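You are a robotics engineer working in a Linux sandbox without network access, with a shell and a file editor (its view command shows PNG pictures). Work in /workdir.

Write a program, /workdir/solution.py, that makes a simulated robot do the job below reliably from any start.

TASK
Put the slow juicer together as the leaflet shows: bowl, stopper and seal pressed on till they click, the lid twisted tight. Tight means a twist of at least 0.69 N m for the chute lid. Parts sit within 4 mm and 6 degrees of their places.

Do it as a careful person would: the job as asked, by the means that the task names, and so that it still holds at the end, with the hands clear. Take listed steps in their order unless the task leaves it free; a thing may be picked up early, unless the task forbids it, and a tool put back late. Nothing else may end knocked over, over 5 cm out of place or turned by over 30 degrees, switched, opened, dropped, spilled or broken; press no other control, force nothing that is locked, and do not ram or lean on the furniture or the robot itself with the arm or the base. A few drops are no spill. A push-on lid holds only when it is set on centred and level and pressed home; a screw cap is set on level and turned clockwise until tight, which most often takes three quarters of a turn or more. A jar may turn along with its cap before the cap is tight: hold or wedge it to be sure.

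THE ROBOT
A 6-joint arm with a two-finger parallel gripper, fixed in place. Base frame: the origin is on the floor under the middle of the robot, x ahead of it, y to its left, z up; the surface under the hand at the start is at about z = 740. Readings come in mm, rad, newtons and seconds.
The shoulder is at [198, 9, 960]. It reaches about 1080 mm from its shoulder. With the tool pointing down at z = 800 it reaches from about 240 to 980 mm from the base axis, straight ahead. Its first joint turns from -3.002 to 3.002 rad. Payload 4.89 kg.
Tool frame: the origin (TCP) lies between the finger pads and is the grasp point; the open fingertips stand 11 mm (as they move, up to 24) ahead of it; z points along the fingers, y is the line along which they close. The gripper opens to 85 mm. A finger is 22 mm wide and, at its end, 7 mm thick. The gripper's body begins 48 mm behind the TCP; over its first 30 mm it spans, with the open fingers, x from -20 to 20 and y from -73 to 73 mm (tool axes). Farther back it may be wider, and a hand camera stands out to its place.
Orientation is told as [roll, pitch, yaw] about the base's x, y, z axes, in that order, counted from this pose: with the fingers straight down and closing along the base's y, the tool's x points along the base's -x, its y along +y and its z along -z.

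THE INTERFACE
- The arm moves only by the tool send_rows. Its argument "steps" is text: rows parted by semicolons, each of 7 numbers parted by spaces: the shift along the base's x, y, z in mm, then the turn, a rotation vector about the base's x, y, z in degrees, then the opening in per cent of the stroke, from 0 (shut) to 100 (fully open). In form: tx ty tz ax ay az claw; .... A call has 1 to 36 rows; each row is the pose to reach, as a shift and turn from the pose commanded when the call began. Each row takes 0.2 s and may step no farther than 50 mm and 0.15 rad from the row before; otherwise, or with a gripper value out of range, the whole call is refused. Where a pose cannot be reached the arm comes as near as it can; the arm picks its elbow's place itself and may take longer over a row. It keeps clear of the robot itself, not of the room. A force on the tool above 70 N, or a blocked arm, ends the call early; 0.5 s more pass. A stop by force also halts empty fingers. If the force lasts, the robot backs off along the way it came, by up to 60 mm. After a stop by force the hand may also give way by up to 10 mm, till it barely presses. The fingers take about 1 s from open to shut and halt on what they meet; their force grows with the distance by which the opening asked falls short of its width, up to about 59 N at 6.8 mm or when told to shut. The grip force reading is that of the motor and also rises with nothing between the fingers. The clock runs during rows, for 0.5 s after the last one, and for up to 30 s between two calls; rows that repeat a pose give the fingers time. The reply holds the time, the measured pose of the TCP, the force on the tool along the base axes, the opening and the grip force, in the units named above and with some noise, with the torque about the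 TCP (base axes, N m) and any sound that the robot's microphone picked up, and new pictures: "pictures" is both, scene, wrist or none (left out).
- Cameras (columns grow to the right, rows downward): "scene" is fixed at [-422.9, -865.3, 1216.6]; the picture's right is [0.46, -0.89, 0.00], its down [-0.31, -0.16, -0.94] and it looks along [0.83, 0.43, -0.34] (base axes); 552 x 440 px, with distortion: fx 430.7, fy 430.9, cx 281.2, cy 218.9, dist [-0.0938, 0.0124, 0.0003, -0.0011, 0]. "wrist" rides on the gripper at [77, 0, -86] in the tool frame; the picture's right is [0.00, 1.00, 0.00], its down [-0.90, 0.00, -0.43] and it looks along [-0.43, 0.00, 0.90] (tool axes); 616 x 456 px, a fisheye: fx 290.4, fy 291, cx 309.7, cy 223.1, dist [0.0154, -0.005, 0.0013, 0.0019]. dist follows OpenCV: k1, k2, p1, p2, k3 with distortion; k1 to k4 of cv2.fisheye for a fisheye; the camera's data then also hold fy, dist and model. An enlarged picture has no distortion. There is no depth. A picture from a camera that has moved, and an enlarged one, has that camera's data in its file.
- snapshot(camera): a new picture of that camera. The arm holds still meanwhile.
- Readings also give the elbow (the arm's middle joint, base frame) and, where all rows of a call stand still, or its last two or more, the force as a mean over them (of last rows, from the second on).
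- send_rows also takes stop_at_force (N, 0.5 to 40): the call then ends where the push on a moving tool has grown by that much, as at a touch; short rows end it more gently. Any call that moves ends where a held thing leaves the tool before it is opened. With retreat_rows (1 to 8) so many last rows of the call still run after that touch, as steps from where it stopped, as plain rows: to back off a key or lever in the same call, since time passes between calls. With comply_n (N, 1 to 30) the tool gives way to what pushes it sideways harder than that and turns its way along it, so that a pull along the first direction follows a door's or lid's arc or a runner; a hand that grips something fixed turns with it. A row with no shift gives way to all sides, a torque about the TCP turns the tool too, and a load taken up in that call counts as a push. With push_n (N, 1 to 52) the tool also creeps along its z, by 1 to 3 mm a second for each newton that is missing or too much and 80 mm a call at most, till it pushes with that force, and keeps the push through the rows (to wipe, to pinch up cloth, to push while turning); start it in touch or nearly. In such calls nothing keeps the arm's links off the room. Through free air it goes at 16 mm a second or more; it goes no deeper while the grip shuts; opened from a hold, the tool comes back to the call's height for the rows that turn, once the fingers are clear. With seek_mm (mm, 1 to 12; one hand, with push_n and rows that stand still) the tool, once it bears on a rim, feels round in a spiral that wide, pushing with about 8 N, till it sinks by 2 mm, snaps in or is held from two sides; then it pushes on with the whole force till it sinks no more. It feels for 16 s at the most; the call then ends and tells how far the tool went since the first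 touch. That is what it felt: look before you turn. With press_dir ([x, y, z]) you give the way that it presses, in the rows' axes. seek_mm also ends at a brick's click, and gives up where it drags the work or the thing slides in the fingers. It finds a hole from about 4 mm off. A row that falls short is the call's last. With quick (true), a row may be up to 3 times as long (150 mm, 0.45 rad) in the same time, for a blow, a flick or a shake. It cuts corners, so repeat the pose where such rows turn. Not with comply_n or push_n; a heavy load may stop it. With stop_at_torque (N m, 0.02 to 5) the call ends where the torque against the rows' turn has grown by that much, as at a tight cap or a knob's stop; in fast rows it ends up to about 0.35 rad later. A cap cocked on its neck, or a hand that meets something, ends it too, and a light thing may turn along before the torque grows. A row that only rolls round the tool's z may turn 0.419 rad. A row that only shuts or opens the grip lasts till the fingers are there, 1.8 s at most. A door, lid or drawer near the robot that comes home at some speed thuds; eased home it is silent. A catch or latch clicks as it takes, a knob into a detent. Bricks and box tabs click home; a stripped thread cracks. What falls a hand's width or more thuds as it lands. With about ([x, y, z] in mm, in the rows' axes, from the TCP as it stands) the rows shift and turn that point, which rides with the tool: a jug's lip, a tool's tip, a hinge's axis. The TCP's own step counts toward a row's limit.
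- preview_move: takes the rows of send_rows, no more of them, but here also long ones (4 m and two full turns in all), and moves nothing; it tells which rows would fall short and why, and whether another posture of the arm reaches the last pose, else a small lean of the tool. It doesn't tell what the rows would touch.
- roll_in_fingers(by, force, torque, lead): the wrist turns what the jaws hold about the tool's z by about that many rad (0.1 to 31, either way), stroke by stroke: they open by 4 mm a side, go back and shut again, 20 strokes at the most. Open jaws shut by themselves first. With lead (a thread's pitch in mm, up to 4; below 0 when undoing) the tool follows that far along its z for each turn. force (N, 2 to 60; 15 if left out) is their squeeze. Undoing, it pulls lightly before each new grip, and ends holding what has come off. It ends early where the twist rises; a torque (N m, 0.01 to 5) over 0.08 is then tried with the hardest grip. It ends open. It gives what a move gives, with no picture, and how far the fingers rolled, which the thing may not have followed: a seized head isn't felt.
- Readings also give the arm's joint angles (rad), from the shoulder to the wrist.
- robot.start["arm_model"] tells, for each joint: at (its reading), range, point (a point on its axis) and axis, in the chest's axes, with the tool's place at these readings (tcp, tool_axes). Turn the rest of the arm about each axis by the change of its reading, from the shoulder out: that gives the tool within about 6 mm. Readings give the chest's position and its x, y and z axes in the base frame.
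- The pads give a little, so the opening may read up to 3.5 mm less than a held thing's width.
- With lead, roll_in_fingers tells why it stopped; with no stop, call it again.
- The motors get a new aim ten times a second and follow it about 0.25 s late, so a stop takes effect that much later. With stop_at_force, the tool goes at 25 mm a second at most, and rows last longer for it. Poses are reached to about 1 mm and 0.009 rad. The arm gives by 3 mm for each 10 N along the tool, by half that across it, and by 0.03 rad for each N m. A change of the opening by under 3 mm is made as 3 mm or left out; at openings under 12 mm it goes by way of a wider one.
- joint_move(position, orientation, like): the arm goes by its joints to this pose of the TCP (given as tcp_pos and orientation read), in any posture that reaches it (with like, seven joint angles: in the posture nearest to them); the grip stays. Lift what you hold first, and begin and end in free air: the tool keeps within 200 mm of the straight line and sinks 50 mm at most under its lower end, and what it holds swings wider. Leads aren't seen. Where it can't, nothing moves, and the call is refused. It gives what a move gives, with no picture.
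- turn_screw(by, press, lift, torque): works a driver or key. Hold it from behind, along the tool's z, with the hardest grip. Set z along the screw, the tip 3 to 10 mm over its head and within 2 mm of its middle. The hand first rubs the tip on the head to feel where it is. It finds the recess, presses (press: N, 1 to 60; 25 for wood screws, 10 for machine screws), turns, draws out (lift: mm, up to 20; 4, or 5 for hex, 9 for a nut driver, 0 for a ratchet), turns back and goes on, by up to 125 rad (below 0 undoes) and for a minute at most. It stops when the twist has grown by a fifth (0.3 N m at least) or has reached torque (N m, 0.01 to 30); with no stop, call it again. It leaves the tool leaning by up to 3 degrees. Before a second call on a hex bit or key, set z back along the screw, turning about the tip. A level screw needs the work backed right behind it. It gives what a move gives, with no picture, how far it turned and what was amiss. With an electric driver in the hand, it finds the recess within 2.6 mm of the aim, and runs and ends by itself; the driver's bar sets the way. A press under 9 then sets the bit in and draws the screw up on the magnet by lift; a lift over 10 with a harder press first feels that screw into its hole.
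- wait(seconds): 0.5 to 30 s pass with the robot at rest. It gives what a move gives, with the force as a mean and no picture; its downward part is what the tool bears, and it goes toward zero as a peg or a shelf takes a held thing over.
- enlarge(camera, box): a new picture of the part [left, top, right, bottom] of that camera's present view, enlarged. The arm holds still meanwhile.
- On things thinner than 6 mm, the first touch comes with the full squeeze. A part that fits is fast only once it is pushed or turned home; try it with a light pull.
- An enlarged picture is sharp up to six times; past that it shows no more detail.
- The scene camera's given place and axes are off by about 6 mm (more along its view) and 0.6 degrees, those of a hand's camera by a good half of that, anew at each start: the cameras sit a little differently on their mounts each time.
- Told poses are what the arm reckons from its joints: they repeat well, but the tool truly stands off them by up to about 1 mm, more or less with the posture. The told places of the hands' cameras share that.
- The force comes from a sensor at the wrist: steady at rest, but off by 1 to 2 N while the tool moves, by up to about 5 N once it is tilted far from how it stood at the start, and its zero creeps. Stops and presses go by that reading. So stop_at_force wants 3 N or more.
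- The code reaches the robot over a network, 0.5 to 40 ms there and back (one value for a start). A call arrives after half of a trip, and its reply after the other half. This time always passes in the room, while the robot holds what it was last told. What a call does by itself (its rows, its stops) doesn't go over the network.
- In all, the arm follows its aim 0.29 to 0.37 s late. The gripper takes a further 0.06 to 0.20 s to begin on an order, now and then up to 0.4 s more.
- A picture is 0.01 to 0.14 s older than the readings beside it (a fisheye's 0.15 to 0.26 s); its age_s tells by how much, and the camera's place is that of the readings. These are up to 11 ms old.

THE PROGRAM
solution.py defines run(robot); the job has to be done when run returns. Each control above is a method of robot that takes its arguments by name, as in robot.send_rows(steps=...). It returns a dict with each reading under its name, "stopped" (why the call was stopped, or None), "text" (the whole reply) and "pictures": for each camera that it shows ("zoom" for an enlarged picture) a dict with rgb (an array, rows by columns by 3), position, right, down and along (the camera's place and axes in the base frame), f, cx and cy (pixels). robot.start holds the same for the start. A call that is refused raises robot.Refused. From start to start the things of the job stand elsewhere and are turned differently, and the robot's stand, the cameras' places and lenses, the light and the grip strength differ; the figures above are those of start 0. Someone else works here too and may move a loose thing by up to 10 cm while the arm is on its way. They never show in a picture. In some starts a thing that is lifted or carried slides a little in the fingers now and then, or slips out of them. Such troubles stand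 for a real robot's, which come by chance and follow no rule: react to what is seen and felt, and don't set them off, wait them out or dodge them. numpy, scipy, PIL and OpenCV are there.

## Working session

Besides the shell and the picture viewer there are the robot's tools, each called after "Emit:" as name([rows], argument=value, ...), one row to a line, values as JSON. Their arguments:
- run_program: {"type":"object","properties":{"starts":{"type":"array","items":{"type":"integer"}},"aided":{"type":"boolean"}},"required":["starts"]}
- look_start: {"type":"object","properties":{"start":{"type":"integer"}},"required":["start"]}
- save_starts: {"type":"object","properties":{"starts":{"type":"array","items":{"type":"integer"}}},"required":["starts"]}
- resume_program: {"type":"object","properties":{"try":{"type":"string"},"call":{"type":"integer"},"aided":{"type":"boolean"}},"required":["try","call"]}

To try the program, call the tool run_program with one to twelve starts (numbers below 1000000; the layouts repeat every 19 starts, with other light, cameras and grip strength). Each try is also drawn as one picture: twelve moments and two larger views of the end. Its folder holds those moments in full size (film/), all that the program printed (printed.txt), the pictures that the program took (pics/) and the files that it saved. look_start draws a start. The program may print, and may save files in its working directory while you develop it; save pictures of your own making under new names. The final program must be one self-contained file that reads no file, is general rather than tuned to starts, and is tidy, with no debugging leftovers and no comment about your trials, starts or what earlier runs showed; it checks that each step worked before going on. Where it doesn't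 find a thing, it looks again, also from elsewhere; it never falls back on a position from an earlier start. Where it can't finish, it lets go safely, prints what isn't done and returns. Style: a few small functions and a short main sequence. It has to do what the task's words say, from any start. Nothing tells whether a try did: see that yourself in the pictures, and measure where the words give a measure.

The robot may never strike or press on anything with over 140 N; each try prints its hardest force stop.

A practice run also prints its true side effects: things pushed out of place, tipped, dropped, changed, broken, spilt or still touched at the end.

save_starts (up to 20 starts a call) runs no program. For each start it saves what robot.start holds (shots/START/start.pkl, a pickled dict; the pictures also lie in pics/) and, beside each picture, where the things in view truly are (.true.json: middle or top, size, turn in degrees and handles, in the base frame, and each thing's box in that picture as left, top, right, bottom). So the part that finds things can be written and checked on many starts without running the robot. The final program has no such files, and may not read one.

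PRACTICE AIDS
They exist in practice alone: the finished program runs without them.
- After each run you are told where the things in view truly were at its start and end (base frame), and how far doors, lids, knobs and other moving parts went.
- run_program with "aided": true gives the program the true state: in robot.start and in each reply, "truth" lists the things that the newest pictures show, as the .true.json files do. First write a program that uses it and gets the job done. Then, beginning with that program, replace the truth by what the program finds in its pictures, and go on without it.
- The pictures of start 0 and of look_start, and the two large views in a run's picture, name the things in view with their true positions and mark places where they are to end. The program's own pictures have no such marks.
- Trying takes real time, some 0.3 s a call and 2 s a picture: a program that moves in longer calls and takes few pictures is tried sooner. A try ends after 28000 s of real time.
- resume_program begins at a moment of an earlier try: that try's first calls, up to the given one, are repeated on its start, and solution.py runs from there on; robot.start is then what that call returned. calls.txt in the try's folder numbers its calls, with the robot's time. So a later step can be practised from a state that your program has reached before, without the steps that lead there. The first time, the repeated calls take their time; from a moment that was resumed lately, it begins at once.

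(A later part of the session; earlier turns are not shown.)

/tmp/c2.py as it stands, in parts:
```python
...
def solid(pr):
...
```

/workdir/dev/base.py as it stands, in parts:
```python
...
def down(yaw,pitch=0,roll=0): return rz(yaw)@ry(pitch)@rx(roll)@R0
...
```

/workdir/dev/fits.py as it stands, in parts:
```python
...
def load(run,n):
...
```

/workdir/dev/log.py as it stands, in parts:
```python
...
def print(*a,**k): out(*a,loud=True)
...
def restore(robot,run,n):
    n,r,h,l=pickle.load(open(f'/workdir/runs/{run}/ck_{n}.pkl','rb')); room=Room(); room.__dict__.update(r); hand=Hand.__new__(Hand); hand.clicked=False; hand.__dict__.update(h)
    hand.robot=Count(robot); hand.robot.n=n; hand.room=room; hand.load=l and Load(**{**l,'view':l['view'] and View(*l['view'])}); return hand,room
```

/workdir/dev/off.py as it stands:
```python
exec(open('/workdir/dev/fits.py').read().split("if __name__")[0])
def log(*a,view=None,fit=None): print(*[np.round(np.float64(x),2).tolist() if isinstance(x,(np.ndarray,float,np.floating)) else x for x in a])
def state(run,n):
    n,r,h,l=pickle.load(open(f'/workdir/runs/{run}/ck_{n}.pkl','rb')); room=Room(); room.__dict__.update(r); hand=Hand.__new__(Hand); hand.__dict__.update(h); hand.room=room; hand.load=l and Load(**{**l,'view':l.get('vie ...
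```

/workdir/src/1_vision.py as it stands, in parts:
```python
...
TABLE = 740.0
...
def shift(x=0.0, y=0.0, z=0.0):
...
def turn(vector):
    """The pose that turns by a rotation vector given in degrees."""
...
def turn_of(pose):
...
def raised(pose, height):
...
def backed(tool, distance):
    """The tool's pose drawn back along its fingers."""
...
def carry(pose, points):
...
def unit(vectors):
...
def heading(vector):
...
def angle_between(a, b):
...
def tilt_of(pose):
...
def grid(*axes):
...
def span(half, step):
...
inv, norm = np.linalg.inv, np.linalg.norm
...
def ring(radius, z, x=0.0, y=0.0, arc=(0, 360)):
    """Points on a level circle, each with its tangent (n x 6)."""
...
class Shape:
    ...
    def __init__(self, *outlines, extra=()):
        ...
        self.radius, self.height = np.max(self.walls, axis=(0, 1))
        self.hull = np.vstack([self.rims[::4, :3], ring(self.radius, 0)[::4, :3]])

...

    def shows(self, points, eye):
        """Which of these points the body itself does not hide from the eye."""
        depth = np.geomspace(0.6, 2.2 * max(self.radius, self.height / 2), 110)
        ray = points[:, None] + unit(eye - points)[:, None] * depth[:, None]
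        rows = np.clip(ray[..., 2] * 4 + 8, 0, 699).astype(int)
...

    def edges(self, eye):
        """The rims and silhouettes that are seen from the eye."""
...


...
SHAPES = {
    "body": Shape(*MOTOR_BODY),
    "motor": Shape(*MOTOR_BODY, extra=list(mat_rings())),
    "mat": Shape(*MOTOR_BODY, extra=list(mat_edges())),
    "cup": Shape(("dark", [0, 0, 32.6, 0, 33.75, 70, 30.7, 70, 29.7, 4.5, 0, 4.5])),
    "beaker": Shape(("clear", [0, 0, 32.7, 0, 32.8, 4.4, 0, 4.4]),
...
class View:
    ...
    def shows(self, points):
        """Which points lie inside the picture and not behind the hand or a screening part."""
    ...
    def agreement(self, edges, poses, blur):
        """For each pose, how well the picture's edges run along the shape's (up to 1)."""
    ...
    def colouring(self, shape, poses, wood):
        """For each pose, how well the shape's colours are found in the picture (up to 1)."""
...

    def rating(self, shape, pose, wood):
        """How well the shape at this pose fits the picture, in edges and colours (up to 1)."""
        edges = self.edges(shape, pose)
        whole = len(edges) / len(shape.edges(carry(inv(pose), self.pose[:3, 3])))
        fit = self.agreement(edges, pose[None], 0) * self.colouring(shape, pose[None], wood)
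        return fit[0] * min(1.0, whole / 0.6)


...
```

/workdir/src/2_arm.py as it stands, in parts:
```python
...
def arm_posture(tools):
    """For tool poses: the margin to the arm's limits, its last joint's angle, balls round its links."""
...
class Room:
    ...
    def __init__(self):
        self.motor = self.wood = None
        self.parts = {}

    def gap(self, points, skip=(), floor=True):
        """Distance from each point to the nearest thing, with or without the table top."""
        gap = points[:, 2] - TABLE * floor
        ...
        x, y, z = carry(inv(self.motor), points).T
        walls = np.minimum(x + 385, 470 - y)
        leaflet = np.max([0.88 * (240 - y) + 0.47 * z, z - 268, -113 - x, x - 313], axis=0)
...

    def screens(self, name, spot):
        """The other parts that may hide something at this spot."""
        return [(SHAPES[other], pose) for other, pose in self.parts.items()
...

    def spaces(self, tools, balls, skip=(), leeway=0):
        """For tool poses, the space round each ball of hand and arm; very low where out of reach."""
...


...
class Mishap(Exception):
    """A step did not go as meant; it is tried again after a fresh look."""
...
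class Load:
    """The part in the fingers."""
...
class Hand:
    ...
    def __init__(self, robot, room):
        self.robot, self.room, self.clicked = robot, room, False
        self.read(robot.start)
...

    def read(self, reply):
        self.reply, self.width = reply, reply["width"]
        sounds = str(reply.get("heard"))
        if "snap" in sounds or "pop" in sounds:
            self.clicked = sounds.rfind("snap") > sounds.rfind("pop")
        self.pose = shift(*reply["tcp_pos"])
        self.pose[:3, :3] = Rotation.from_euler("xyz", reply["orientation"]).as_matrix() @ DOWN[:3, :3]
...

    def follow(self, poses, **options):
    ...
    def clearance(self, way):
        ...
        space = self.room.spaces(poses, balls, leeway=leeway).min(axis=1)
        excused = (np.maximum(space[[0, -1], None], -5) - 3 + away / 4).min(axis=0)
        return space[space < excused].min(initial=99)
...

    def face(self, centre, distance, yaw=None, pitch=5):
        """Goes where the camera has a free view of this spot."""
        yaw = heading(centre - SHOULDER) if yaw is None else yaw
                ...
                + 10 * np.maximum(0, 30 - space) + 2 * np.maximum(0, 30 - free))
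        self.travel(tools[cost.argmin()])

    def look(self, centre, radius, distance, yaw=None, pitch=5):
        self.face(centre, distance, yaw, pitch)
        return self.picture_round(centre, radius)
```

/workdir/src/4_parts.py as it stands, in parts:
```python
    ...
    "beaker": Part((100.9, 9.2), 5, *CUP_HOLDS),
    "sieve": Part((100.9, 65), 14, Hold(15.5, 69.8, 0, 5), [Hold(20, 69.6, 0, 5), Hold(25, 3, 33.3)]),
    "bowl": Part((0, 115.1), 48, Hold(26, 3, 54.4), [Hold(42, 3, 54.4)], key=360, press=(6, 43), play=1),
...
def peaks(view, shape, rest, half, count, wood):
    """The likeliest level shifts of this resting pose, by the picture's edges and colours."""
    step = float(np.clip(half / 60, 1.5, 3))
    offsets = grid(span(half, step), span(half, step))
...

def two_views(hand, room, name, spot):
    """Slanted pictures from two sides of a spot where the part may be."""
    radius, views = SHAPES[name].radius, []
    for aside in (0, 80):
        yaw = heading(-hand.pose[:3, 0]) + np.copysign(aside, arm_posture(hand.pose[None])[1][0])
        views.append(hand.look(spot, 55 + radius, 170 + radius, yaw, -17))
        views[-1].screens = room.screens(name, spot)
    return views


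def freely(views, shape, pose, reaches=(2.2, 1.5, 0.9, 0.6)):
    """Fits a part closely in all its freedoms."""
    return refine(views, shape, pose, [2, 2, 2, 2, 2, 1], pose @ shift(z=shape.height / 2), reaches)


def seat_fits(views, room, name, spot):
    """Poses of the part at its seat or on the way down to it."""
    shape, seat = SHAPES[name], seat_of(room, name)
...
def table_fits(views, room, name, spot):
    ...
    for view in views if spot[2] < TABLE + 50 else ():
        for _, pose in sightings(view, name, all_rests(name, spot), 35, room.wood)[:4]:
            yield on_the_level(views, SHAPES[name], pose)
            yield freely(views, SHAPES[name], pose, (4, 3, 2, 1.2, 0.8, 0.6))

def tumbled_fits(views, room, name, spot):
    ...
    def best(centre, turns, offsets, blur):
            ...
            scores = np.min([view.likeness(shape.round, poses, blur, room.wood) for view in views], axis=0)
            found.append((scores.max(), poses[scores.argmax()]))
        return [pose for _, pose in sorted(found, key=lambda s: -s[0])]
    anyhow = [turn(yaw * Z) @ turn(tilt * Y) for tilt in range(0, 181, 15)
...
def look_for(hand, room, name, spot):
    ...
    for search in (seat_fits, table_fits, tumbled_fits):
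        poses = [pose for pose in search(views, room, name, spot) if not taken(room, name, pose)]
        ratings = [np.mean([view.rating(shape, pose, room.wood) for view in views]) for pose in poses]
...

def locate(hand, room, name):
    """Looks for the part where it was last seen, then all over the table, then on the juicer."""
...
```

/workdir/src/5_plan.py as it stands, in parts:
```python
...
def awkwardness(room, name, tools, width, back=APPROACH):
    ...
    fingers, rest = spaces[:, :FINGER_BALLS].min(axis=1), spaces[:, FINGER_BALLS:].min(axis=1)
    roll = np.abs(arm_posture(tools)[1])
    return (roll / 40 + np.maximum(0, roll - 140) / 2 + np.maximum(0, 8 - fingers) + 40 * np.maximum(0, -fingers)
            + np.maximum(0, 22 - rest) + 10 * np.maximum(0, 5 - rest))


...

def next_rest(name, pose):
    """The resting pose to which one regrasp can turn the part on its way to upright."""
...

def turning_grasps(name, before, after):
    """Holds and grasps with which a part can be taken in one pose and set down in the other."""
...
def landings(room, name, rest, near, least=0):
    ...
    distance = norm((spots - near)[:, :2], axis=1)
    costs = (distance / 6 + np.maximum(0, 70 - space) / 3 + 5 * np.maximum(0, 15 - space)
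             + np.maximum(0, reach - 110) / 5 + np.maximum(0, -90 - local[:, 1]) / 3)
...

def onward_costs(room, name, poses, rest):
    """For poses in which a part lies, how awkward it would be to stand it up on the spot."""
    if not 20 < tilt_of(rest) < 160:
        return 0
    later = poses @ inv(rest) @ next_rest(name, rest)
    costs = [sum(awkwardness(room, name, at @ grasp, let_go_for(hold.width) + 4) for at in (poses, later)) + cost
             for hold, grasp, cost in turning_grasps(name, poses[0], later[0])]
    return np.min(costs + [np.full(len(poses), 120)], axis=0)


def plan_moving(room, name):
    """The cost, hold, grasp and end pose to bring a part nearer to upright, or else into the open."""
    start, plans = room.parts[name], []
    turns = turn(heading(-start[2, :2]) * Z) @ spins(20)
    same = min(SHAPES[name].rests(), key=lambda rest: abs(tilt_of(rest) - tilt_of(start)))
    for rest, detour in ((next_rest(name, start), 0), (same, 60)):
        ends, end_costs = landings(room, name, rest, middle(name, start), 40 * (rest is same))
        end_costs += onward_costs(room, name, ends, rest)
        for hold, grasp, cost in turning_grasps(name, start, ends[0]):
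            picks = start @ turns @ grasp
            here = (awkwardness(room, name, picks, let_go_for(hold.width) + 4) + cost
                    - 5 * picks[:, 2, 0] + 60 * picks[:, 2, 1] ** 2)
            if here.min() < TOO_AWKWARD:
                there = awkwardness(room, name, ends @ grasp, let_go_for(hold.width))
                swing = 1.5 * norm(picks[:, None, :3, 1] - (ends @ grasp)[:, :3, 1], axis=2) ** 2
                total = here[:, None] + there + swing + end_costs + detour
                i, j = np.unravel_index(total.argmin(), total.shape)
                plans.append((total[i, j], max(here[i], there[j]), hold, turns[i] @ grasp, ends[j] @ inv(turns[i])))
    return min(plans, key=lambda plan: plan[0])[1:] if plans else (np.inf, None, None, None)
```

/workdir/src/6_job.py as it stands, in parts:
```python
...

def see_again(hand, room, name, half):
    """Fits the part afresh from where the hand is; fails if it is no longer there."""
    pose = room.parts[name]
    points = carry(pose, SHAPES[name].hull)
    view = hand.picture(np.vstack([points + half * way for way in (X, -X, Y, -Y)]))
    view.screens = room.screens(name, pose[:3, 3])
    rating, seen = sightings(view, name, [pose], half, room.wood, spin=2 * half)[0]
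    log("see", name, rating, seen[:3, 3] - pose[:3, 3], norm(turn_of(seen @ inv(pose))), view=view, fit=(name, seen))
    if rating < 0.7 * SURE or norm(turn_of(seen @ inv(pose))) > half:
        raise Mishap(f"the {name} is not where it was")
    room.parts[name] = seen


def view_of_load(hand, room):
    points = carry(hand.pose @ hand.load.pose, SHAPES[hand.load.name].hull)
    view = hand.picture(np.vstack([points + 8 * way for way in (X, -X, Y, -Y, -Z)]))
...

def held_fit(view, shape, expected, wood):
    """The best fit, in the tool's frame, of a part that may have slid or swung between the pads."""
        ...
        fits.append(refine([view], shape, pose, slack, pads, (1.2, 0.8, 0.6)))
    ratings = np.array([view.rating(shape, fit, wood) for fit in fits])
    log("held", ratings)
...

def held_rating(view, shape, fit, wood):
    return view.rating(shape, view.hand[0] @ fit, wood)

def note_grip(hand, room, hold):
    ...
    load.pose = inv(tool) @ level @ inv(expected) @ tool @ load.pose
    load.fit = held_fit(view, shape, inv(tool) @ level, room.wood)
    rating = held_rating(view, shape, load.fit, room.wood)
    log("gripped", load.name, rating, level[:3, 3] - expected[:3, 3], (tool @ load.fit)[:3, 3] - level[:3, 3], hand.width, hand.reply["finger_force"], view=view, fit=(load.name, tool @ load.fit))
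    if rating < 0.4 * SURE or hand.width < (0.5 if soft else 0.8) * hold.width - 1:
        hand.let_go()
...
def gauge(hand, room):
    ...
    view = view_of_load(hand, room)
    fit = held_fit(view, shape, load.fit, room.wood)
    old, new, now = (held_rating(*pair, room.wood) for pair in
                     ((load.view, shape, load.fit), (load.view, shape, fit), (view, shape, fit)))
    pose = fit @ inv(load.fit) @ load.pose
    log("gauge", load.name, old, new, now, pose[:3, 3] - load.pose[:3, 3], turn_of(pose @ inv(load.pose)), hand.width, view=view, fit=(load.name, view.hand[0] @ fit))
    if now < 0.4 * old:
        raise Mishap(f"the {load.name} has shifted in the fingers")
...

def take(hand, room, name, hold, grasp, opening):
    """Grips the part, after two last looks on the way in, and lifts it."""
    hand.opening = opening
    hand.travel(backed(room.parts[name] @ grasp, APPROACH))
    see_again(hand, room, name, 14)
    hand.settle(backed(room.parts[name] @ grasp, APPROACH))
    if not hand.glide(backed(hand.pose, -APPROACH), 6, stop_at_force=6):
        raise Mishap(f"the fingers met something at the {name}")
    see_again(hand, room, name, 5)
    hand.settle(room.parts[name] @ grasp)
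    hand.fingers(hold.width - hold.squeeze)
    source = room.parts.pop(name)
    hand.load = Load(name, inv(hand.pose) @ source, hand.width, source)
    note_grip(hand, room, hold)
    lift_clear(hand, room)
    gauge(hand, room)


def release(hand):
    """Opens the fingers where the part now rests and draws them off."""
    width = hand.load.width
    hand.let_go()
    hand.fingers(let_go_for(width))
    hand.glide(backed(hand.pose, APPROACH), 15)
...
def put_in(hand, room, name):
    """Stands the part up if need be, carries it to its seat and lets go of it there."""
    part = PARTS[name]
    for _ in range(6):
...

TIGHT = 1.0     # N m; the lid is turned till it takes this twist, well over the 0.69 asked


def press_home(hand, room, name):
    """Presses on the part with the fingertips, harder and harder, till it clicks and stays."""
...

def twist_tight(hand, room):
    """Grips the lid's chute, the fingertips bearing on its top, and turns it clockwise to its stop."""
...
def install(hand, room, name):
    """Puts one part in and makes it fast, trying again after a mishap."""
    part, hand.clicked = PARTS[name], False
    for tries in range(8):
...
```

View /workdir/pics/g.png

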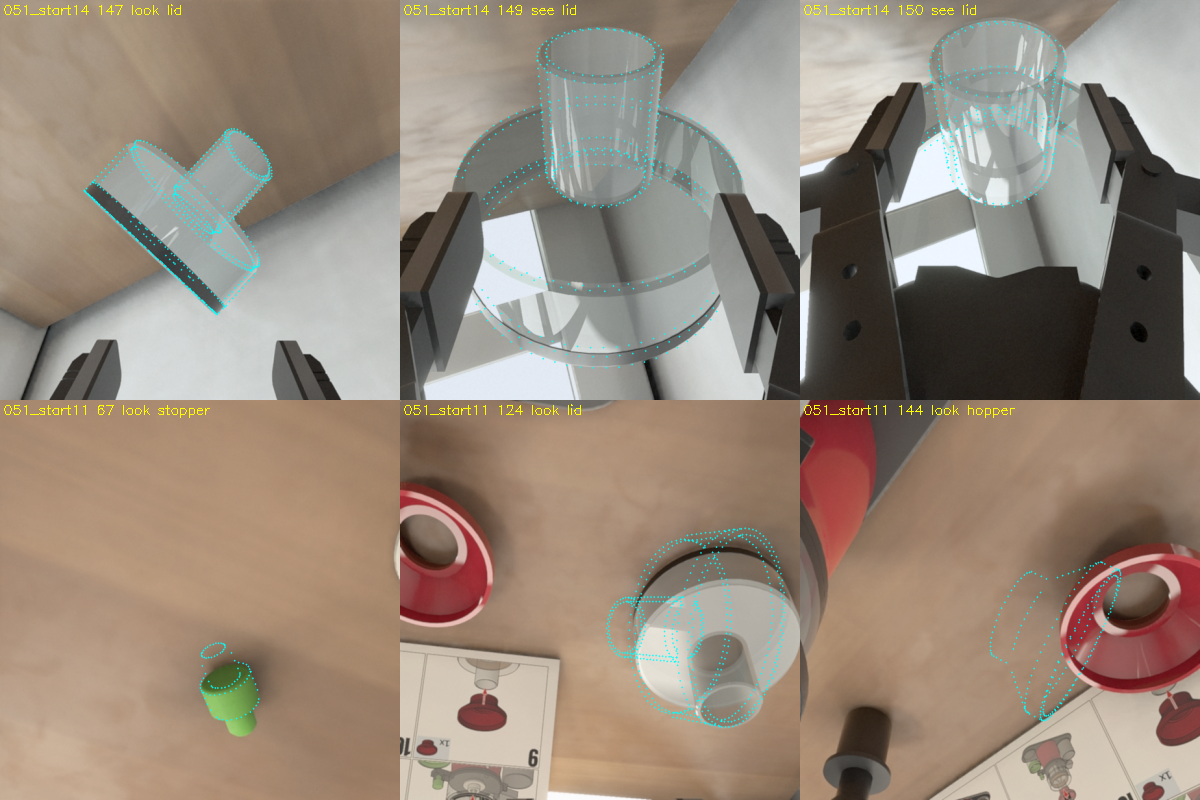

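```bash
cd /workdir && cp -r src old/src_051 && python - <<'E'
def sub(s,a,b,n=1):
    assert s.count(a)>=1,a
    return s.replace(a,b)
def cut(s,a,b,new):
    i=s.index(a); j=s.index(b,i) if b else len(s); return s[:i]+new+s[j:]
s=open('src/1_vision.py').read()
s=cut(s,'        self.hull = np.vstack','    def shows(self, points, eye)','''        outer = np.vstack([np.linspace(a, b, 2 + int(b[1] - a[1]) // 25) for a, b in self.walls if b[1] > a[1]])
        self.hull = np.vstack([*(ring(*point) for point in np.unique(outer, axis=0)), *extra])[::4, :3]

    def centre(self):
        """The height of its centre of mass."""
        a, b = np.transpose(self.walls, (1, 0, 2))
        r, z = ((a + b) / 2).T
        return np.average(z, weights=r * r * (b - a)[:, 1])

    def on_edge(self, tilt):
        """Its pose on a table at this tilt, with its middle over the origin."""
        sine, cosine = np.sin(np.radians(tilt)), np.cos(np.radians(tilt))
        return shift(-self.height / 2 * sine, 0, np.max(np.dot(self.walls, [sine, -cosine]))) @ turn(tilt * Y)

    def falls_on(self, tilt):
        """Whether it topples on toward upright when it is let go at about this tilt."""
        heights = [carry(self.on_edge(tilt + more), self.centre() * Z)[2] for more in (-4, 0, 4, 8)]
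        return (np.diff(heights) > 0).all()

    def rests(self):
        """The poses in which it can rest on a table, from upright to upside down."""
        corners, centre, tilts = np.array(self.walls)[:, 0], np.array([0, self.centre()]), set()
        outline = cv2.convexHull(np.float32([*corners, *corners * [-1, 1]]))[:, 0]
        for a, b in zip(outline, np.roll(outline, -1, axis=0)):
            if b[1] >= a[1] and 1.5 < (centre - a) @ unit(b - a) < norm(b - a) - 1.5:
                tilts.add(abs(heading(b - a)))
        return [self.on_edge(tilt) for tilt in sorted(tilts)]

    def inside(self, points):
        """Which points, given in the shape's frame, lie in its opaque matter."""
        rows = np.clip(points[..., 2] * 4 + 8, 0, 699).astype(int)
        cols = np.clip(np.hypot(points[..., 0], points[..., 1]) * 4, 0, 299).astype(int)
        return self.solid[rows, cols] > 0

    def distance(self, points):
        """How far these points are from its surface; below 0 inside it."""
        a, b = np.transpose(self.walls, (1, 0, 2))
        offset = np.c_[np.hypot(points[:, 0], points[:, 1]), points[:, 2]][:, None] - a
        share = np.clip((offset * (b - a)).sum(-1) / ((b - a) ** 2).sum(-1), 0, 1)
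        apart = norm(offset - share[..., None] * (b - a), axis=-1)[:, a[:, 0] + b[:, 0] > 0].min(axis=1)
        return np.where(self.inside(points), -apart, apart)

''')
s=cut(s,'        ray = points[:, None] + unit(eye','    def edges(self, eye)','''        return ~self.inside(points[:, None] + unit(eye - points)[:, None] * depth[:, None]).any(axis=1)

''')
s=sub(s,'''        """Which of these points the body itself does not hide from the eye."""
        depth = np.geomspace(0.6, 2.2 * max(self.radius, self.height / 2), 110)
''','''        """Which of these points the body does not hide from the eye."""
        depth = np.geomspace(0.6, norm(points, axis=1).max(initial=0) + self.radius + self.height, 130)
''')
s=sub(s,'''    def rating(self, shape, pose, wood):
        """How well the shape at this pose fits the picture, in edges and colours (up to 1)."""
        edges = self.edges(shape, pose)
        whole = len(edges) / len(shape.edges(carry(inv(pose), self.pose[:3, 3])))
        fit = self.agreement(edges, pose[None], 0) * self.colouring(shape, pose[None], wood)
        return fit[0] * min(1.0, whole / 0.6)
''','''    def rating(self, shape, pose, wood=None):
        """How well the shape at this pose fits the picture's edges, and its colours if the wood's is given."""
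        edges = self.edges(shape, pose)
        whole = len(edges) / len(shape.edges(carry(inv(pose), self.pose[:3, 3])))
        fit = self.agreement(edges, pose[None], 0)[0] * min(1.0, whole / 0.6)
        return fit if wood is None else fit * self.colouring(shape, pose[None], wood)[0]
''')
open('src/1_vision.py','w').write(s)

s=open('src/2_arm.py').read()
s=sub(s,"x + 385, 470 - y","x + 408, 470 - y")
s=sub(s,'''        self.parts = {}

''','''        self.parts = {}
        self.failed_grasps = []

''')
s=cut(s,'        """The other parts that may hide','    def spaces','''        """The motor and the other parts that may hide something at this spot."""
        return [(SHAPES[other], pose) for other, pose in {"body": self.motor, **self.parts}.items()
                if other != name and norm(pose[:2, 3] - spot[:2]) < 140]

''')
s=sub(s,"self.robot, self.room, self.clicked = robot, room, False","self.robot, self.room = robot, room\n        self.snaps = self.pops = 0")
s=cut(s,'        sounds = str(reply.get("heard"))','        self.pose = shift(*reply','''        self.snaps += str(reply.get("heard")).count("snap")
        self.pops += str(reply.get("heard")).count("pop")
''')
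s=sub(s,"excused = (np.maximum(space[[0, -1], None], -5) - 3","excused = (np.maximum(space[[0, -1]], [-40, -5])[:, None] - 3")
s=sub(s,'''    def face(self, centre, distance, yaw=None, pitch=5):
        """Goes where the camera has a free view of this spot."""''','''    def face(self, centre, distance, yaw=None, pitch=5, unlike=None):
        """Goes where the camera has a free view of this spot, from another side than the view `unlike`."""''')
s=sub(s,'''        self.travel(tools[cost.argmin()])

    def look(self, centre, radius, distance, yaw=None, pitch=5):
        self.face(centre, distance, yaw, pitch)''','''        if unlike:
            cost += 10 * np.maximum(0, 35 - angle_between(eyes - centre, unlike.pose[:3, 3] - centre))
        self.travel(tools[cost.argmin()])

    def look(self, centre, radius, *viewpoint):
        self.face(centre, *viewpoint)''')
open('src/2_arm.py','w').write(s)

s=open('src/4_parts.py').read()
s=sub(s,"[Hold(20, 69.6, 0, 5), Hold(25, 3, 33.3)]","[Hold(20, 69.6, 0, 5), Hold(15, 69.6, 0, 5), Hold(25, 3, 33.3)]")
s=sub(s,"np.clip(half / 60, 1.5, 3)","np.clip(half / 30, 1.5, 3)")
s=cut(s,'def two_views','def freely','''def two_views(hand, room, name, spot):
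    """Slanted pictures from two sides of a spot where the part may be."""
    radius, views = SHAPES[name].radius, [None]
    for aside in (0, 80):
        yaw = heading(-hand.pose[:3, 0]) + np.copysign(aside, arm_posture(hand.pose[None])[1][0])
        views.append(hand.look(spot, 65 + radius, 170 + radius, yaw, -17, views[-1]))
        views[-1].screens = room.screens(name, spot)
    return views[1:]


def can_lie(room, name, pose):
    """Whether the part could lie like this: on something, and not sunk into anything."""
    points = carry(pose, SHAPES[name].hull)
    return points[:, 2].min() > TABLE - 3.5 and abs(room.gap(points, [name]).min()) < 10.5 and not taken(room, name, pose)


''')
s=sub(s,'''        for _, pose in sightings(view, name, all_rests(name, spot), 35, room.wood)[:4]:
            yield on_the_level(views, SHAPES[name], pose)
            yield freely(views, SHAPES[name], pose, (4, 3, 2, 1.2, 0.8, 0.6))''','''        for _, pose in sightings(view, name, all_rests(name, spot), 60, room.wood)[:4]:
            yield on_the_level(views, SHAPES[name], pose)
            yield freely(views, SHAPES[name], pose, (4, 3, 2, 1.2, 0.8, 0.6))''')
s=sub(s,'''            found.append((scores.max(), poses[scores.argmax()]))
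        return [pose for _, pose in sorted(found, key=lambda s: -s[0])]''','''            scores[poses[:, 2, 3] + (shape.round.hull @ poses[0, 2, :3]).min() < TABLE - 6] = -1
            found.append((scores.max(), poses[scores.argmax()]))
        return [pose for _, pose in sorted(found, key=lambda s: -s[0])]''')
s=sub(s,"poses = [pose for pose in search(views, room, name, spot) if not taken(room, name, pose)]","poses = [pose for pose in search(views, room, name, spot) if search is seat_fits or can_lie(room, name, pose)]")
s=cut(s,'def locate',None,'''def likely_spots(hand, room, name):
    """Where the part was last seen, then what looks like it all over the table, then the juicer."""
    seat, level = middle(name, seat_of(room, name)), TABLE + SHAPES[name].height / 2
    last = [np.r_[middle(name, room.parts[name])[:2], level]] if name in room.parts else []
    yield from [seat for spot in last if norm((spot - seat)[:2]) < 70]
    yield from [spot for spot in last if norm((spot - room.motor[:3, 3])[:2]) > 70]
    for spot in last + [pose[:3, 3] for pose in table_spots(room)]:
        with suppress(Mishap):
            view = hand.look(np.r_[spot[:2], TABLE + 30], 200, 400)
            for rating, pose in sightings(view, name, all_rests(name, spot), 180, room.wood)[:2]:
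                log("wide", name, rating, middle(name, pose), tilt_of(pose), can_lie(room, name, pose), view=view, fit=(name, pose))
                if rating > 0.7 * SURE and can_lie(room, name, pose):
                    yield middle(name, pose)
    yield seat
    yield from carry(room.motor, np.array([[0, 0, 150], [100, 0, 60], [-100, 0, 60]]))
    yield from carry(room.motor, grid([-80, 0, 80], [-75, 75], [level - TABLE]))


def locate(hand, room, name):
    """Looks for the part until it is found."""
    for spot in likely_spots(hand, room, name):
        with suppress(Mishap):
            if look_for(hand, room, name, spot):
                return
    raise Mishap(f"the {name} is not found")
''')
open('src/4_parts.py','w').write(s)

s=open('src/5_plan.py').read()
s=sub(s,'''    roll = np.abs(arm_posture(tools)[1])
    return (roll / 40 + np.maximum(0, roll - 140) / 2 + np.maximum(0, 8 - fingers) + 40 * np.maximum(0, -fingers)
            + np.maximum(0, 22 - rest) + 10 * np.maximum(0, 5 - rest))''','''    roll = np.abs(arm_posture(tools)[1])
    failed = sum(norm((tools - tool) * [40, 40, 40, 1], axis=(1, 2)) < 20 for tool in room.failed_grasps)
    return (roll / 40 + np.maximum(0, roll - 140) / 2 + np.maximum(0, 8 - fingers) + 40 * np.maximum(0, -fingers)
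            + np.maximum(0, 22 - rest) + 10 * np.maximum(0, 5 - rest) + 30 * failed)''')
s=cut(s,'def next_rest','def turning_grasps','''def next_poses(name, pose):
    """Poses, with costs, to which one regrasp can turn the part: at rest, or on edge to topple further."""
    shape, tilt = SHAPES[name], tilt_of(pose)
    rests = [rest for rest in shape.rests() if tilt - 115 < tilt_of(rest) < max(1, tilt - 30)]
    found = [(rest, 30 * (tilt_of(rest) > 1)) for rest in rests]
    for by, lift in itertools.product((100, 112), (0, 14)):
        if tilt - by > 8 and shape.falls_on(tilt - by):
            found.append((raised(shape.on_edge(tilt - by), lift), 45 + lift))
    return found


''')
s=cut(s,'def onward_costs',None,'''def onward_costs(room, name, poses, rest):
    """For poses in which a part rests on its side, how awkward it would be to stand it up on the spot."""
    if not (20 < tilt_of(rest) < 115 and is_resting(name, poses[0])):
        return 0
    later = poses @ inv(rest)
    costs = [sum(awkwardness(room, name, at @ grasp, let_go_for(hold.width) + 4) for at in (poses, later)) + cost
             for hold, grasp, cost in turning_grasps(name, poses[0], later[0])]
    return np.min(costs + [np.full(len(poses), 120)], axis=0)


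def plan_moving(room, name):
    """The cost, hold, grasp and end pose to bring a part nearer to upright, or else into the open."""
    start, plans = room.parts[name], []
    turns = turn(heading(-start[2, :2]) * Z) @ spins(20)
    same = min(SHAPES[name].rests(), key=lambda rest: abs(tilt_of(rest) - tilt_of(start)))
    options = next_poses(name, start) if tilt_of(same) else []
    for rest, detour in [*options, (same, 110)]:
        ends, end_costs = landings(room, name, rest, middle(name, start), 40 * (rest is same))
        end_costs += detour + onward_costs(room, name, ends, rest)
        for hold, grasp, cost in turning_grasps(name, start, ends[0]):
            picks = start @ turns @ grasp
            here = (awkwardness(room, name, picks, let_go_for(hold.width) + 4) + cost
                    - 5 * picks[:, 2, 0] + 60 * picks[:, 2, 1] ** 2)
            if here.min() < TOO_AWKWARD:
                there = awkwardness(room, name, ends @ grasp, let_go_for(hold.width))
                swing = 1.5 * norm(picks[:, None, :3, 1] - (ends @ grasp)[:, :3, 1], axis=2) ** 2
                total = here[:, None] + there + swing + end_costs
                i, j = np.unravel_index(total.argmin(), total.shape)
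                plans.append((total[i, j], max(here[i], there[j]), hold, turns[i] @ grasp, ends[j] @ inv(turns[i])))
    return min(plans, key=lambda plan: plan[0])[1:] if plans else (np.inf, None, None, None)
''')
s=sub(s,"    costs = (distance / 6 +","    distance_on = norm((spots - seat_of(room, name)[:3, 3])[:, :2], axis=1)\n    costs = (distance / 6 + distance_on / 12 +")
open('src/5_plan.py','w').write(s)

s=open('src/6_job.py').read()
s=cut(s,'def see_again','def view_of_load','''def see_again(hand, room, name, half):
    """Fits the part afresh from where the hand is; tells whether it is still there."""
    pose = room.parts[name]
    points = carry(pose, SHAPES[name].hull)
    view = hand.picture(np.vstack([points + half * way for way in (X, -X, Y, -Y)]))
    view.screens = room.screens(name, pose[:3, 3])
    rating, seen = sightings(view, name, [pose], half, room.wood, spin=2 * half)[0]
    log("see", name, rating, seen[:3, 3] - pose[:3, 3], norm(turn_of(seen @ inv(pose))), view=view, fit=(name, seen))
    if rating > 0.7 * SURE and norm(turn_of(seen @ inv(pose))) < half:
        room.parts[name] = seen
        return True
    return view.rating(SHAPES[name], seen) > 0.15 and norm(middle(name, seen) - middle(name, pose)) < 3


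''')
s=s.replace("def held_fit(view, shape, expected, wood):","def held_fit(view, shape, expected):").replace("view.rating(shape, fit, wood) for fit in fits","view.rating(shape, fit) for fit in fits")
s=sub(s,'''def held_rating(view, shape, fit, wood):
    return view.rating(shape, view.hand[0] @ fit, wood)''','''def held_rating(view, shape, fit):
    return view.rating(shape, view.hand[0] @ fit)''')
s=sub(s,"inv(tool) @ level, room.wood)","inv(tool) @ level)")
s=sub(s,"held_rating(view, shape, load.fit, room.wood)","held_rating(view, shape, load.fit)")
s=sub(s,"fit = held_fit(view, shape, load.fit, room.wood)","fit = held_fit(view, shape, load.fit)")
s=sub(s,'''    old, new, now = (held_rating(*pair, room.wood) for pair in
                     ((load.view, shape, load.fit), (load.view, shape, fit), (view, shape, fit)))''','''    old, new = held_rating(load.view, shape, load.fit), held_rating(load.view, shape, fit)
    now = held_rating(view, shape, fit)''')
s=sub(s,"if rating < 0.4 * SURE or hand.width < (0.5 if soft else 0.8) * hold.width - 1:","if rating < 0.1 or hand.width < (0.5 if soft else 0.8) * hold.width - 1:")
s=sub(s,"if now < 0.4 * old:","if now < 0.35 * old:")
s=cut(s,'def take(','def release','''def take(hand, room, name, hold, grasp, opening):
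    """Grips the part, after two last looks on the way in, and lifts it."""
    hand.opening = opening
    room.failed_grasps.append(room.parts[name] @ grasp)
    hand.travel(backed(room.parts[name] @ grasp, APPROACH))
    if not see_again(hand, room, name, 14):
        raise Mishap(f"the {name} is not where it was")
    hand.settle(backed(room.parts[name] @ grasp, APPROACH))
    if not hand.glide(backed(hand.pose, -APPROACH), 6, stop_at_force=6):
        raise Mishap(f"the fingers met something at the {name}")
    if not see_again(hand, room, name, 5):
        raise Mishap(f"the {name} is not between the fingers")
    hand.settle(room.parts[name] @ grasp)
    hand.fingers(hold.width - hold.squeeze)
    source = room.parts.pop(name)
    hand.load = Load(name, inv(hand.pose) @ source, hand.width, source)
    note_grip(hand, room, hold)
    lift_clear(hand, room)
    gauge(hand, room)
    room.failed_grasps.pop()


''')
s=cut(s,'def press_home','def twist_tight','''def press(hand, room, name):
    """Presses on the part with the fingertips, harder and harder, till a click or a pop is heard."""
    height, opening = PARTS[name].press
    face, yaws = carry(seat_of(room, name), (height + PAD) * Z), span(180, 15)
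    tools = np.array([tool_at(face, heading(-hand.pose[:3, 0]) + yaw, 0, opening) for yaw in yaws])
    tool = tools[(awkwardness(room, name, tools, opening) + np.abs(yaws) / 30).argmin()]
    hand.fingers(opening)
    hand.travel(raised(tool, 60))
    hand.settle(raised(tool, 60))
    sounds, zero = hand.snaps + hand.pops, hand.reply["contact_force"][2]
    hand.rise(-65, 5, stop_at_force=5)
    for _ in range(25):
        if hand.snaps + hand.pops > sounds or hand.reply["contact_force"][2] - zero > HARDEST_PUSH:
            break
        hand.follow([raised(hand.pose, -2)] * 3)
        log("push", hand.pose[2, 3] - tool[2, 3], hand.reply["contact_force"], hand.reply["ft_torque"], hand.width, hand.reply["finger_force"])
    hand.rise(80)


def click_home(hand, room, name):
    """Presses till a click stands for each push-on part so far; after a pop, on the earlier ones too."""
    pressed = PUSH_ON[:PUSH_ON.index(name) + 1]
    for _ in range(3):
        for other in pressed if hand.pops else [name]:
            if hand.snaps - hand.pops < len(pressed):
                press(hand, room, other)
    if hand.snaps - hand.pops < len(pressed):
        raise Mishap(f"the {name} does not click")


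''')
s=sub(s,"TIGHT = 1.0     # N m;","PUSH_ON = [name for name, part in PARTS.items() if part.press]\nHARDEST_PUSH = 50   # N\nTIGHT = 1.0         # N m;")
s=sub(s,"part, hand.clicked = PARTS[name], False","part = PARTS[name]")
s=sub(s,"press_home(hand, room, name)","click_home(hand, room, name)")
open('src/6_job.py','w').write(s)
s=open('dev/log.py').read()
s=s.replace("hand.clicked=False","hand.snaps=hand.pops=0"); open('dev/log.py','w').write(s)
E
./build.sh dev/log.py dev/e3.py dev/drop.py; python - <<'E'
exec(open('/workdir/dev/off.py').read())
for n in PARTS:
    s=SHAPES[n]; print(n,len(s.hull),round(s.centre(),1),[(round(tilt_of(r),1),round(r[2,3],1)) for r in s.rests()],[t for t in range(10,180,10) if s.falls_on(t)])
E
python dev/t9.py
```

```text
cup 53 27.2 [(np.float64(0.0), np.float64(0.0)), (np.float64(89.1), np.float64(32.6)), (np.float64(180.0), np.float64(70.0))] [10, 20, 30, 40, 100, 110, 120, 130]
beaker 66 27.8 [(np.float64(0.0), np.float64(0.0)), (np.float64(89.2), np.float64(32.7)), (np.float64(180.0), np.float64(70.0))] [10, 20, 30, 40, 100, 110, 120, 130]
sieve 73 11.7 [(np.float64(0.0), np.float64(0.0)), (np.float64(180.0), np.float64(28.0))] [10, 20, 30, 40, 50, 60, 70, 80, 90, 100]
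bowl 101 13.4 [(np.float64(0.0), np.float64(0.0)), (np.float64(90.8), np.float64(56.0)), (np.float64(180.0), np.float64(51.1))] [10, 20, 30, 40, 50, 60, 70, 100, 110]
stopper 42 17.5 [(np.float64(0.0), np.float64(0.0)), (np.float64(90.0), np.float64(10.9)), (np.float64(180.0), np.float64(28.0))] [100, 110, 120]
seal 38 4.6 [(np.float64(0.0), np.float64(0.0)), (np.float64(180.0), np.float64(13.9))] [10, 20, 30, 40, 50, 60, 70]
frame 71 26.9 [(np.float64(0.0), np.float64(0.0)), (np.float64(90.0), np.float64(51.4)), (np.float64(180.0), np.float64(59.8))] [10, 20, 30, 40, 50, 100, 110]
basket 89 33.6 [(np.float64(0.0), np.float64(0.0)), (np.float64(79.9), np.float64(34.1)), (np.float64(180.0), np.float64(73.0))] [10, 20, 30, 90, 100, 110, 120]
auger 123 19.4 [(np.float64(0.0), np.float64(0.0)), (np.float64(110.0), np.float64(28.9)), (np.float64(180.0), np.float64(59.2))] [10, 20, 30, 40, 120, 130, 140, 150, 160]
lid 151 37.5 [(np.float64(0.0), np.float64(0.0)), (np.float64(90.4), np.float64(60.2)), (np.float64(124.6), np.float64(72.6)), (np.float64(180.0), np.float64(97.0))] [10, 20, 30, 40, 50, 130, 140, 150]
hopper 68 23.6 [(np.float64(0.0), np.float64(0.0)), (np.float64(60.0), np.float64(22.5)), (np.float64(180.0), np.float64(44.0))] [10, 20, 30, 40, 70, 80, 90, 100]
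pusher 90 37.4 [(np.float64(0.0), np.float64(0.0)), (np.float64(83.6), np.float64(17.6)), (np.float64(180.0), np.float64(87.5))] [10, 90, 100, 110, 120, 130, 140, 150]
cup 89: ->0 (c6 h40 w66.6 lean45/45 d50)
cup 180: ->89 (c1 h40 w66.6 lean45/45 d50) ->0 (c5 h40 w66.6 lean45/45 d0)
beaker 89: ->0 (c13 h40 w66.6 lean45/45 d50)
beaker 180: ->89 (c1 h40 w66.6 lean45/45 d50) ->0 (c12 h40 w66.6 lean45/45 d0)
sieve 180: ->80 (c19 h15 w69.6 lean50/50 d50) topples
bowl 91: ->0 (c1 h42 w3 lean45/45 d41)
bowl 180: none
stopper 90: ->90 (c8 h16.8 w21.8 lean0/0 d41) ->0 (c6 h16.8 w21.8 lean45/45 d0)
stopper 180: ->90 (c13 h16.8 w21.8 lean45/45 d41) ->0 (c6 h16.8 w21.8 lean45/45 d0)
seal 180: ->68 (c12 h1.5 w47.7 lean56/56 d41) topples
frame 90: ->0 (c2 h56 w5 lean33/57 d50)
frame 180: ->90 (c12 h3 w7.8 lean45/45 d50) ->0 (c0 h56 w5 lean45/45 d0)
basket 80: ->0 (c17 h67 w3 lean28/52 d50)
basket 180: ->80 (c0 h12 w73 lean62/38 d50) ->0 (c12 h67 w3 lean40/40 d0)
auger 110: ->10 (c54 h20 w50 lean26/74 d41) topples
auger 180: ->110 (c3 h20 w50 lean35/35 d41) ->0 (c35 h53 w13.8 lean43/67 d0)
lid 90: ->0 (c2 h66 w44 lean33/57 d50)
lid 125: ->90 (c2 h66 w44 lean29/5 d50) ->0 (c0 h66 w44 lean45/45 d0)
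lid 180: ->90 (c12 h6 w3.4 lean45/45 d50) ->0 (c0 h66 w44 lean45/45 d0)
hopper 60: ->0 (c24 h40 w3 lean6/54 d50)
hopper 180: ->80 (c0 h7 w52 lean50/50 d50) topples
pusher 84: ->0 (c12 h36 w35.4 lean30/54 d41)
pusher 180: ->84 (c1 h36 w35.4 lean60/36 d41) ->0 (c0 h36 w35.4 lean42/42 d0)
```

```bash
cd /workdir; ls; wc -l src/*.py dev/*.py; cat build.sh
```

```text
__pycache__
build.sh
dev
old
pics
runs
shots
solution.py
src
start0
  454 src/1_vision.py
  299 src/2_arm.py
   77 src/3_find.py
  234 src/4_parts.py
  133 src/5_plan.py
  306 src/6_job.py
   58 dev/base.py
   21 dev/drop.py
   11 dev/e1.py
   15 dev/e2.py
    7 dev/e3.py
    5 dev/e4.py
   11 dev/fits.py
   10 dev/grid.py
   29 dev/log.py
   29 dev/meas.py
   10 dev/mf.py
    4 dev/off.py
   12 dev/stat.py
    8 dev/sv.py
    5 dev/t1.py
   12 dev/t2.py
   13 dev/t3.py
   13 dev/t4.py
    9 dev/t5.py
   21 dev/t6.py
    9 dev/t7.py
   12 dev/t8.py
   15 dev/t9.py
   41 dev/viz.py
 1883 total
#!/bin/bash
cd /workdir; cat src/[1-9]*.py "$@" > solution.py; python3 -m py_compile solution.py
```

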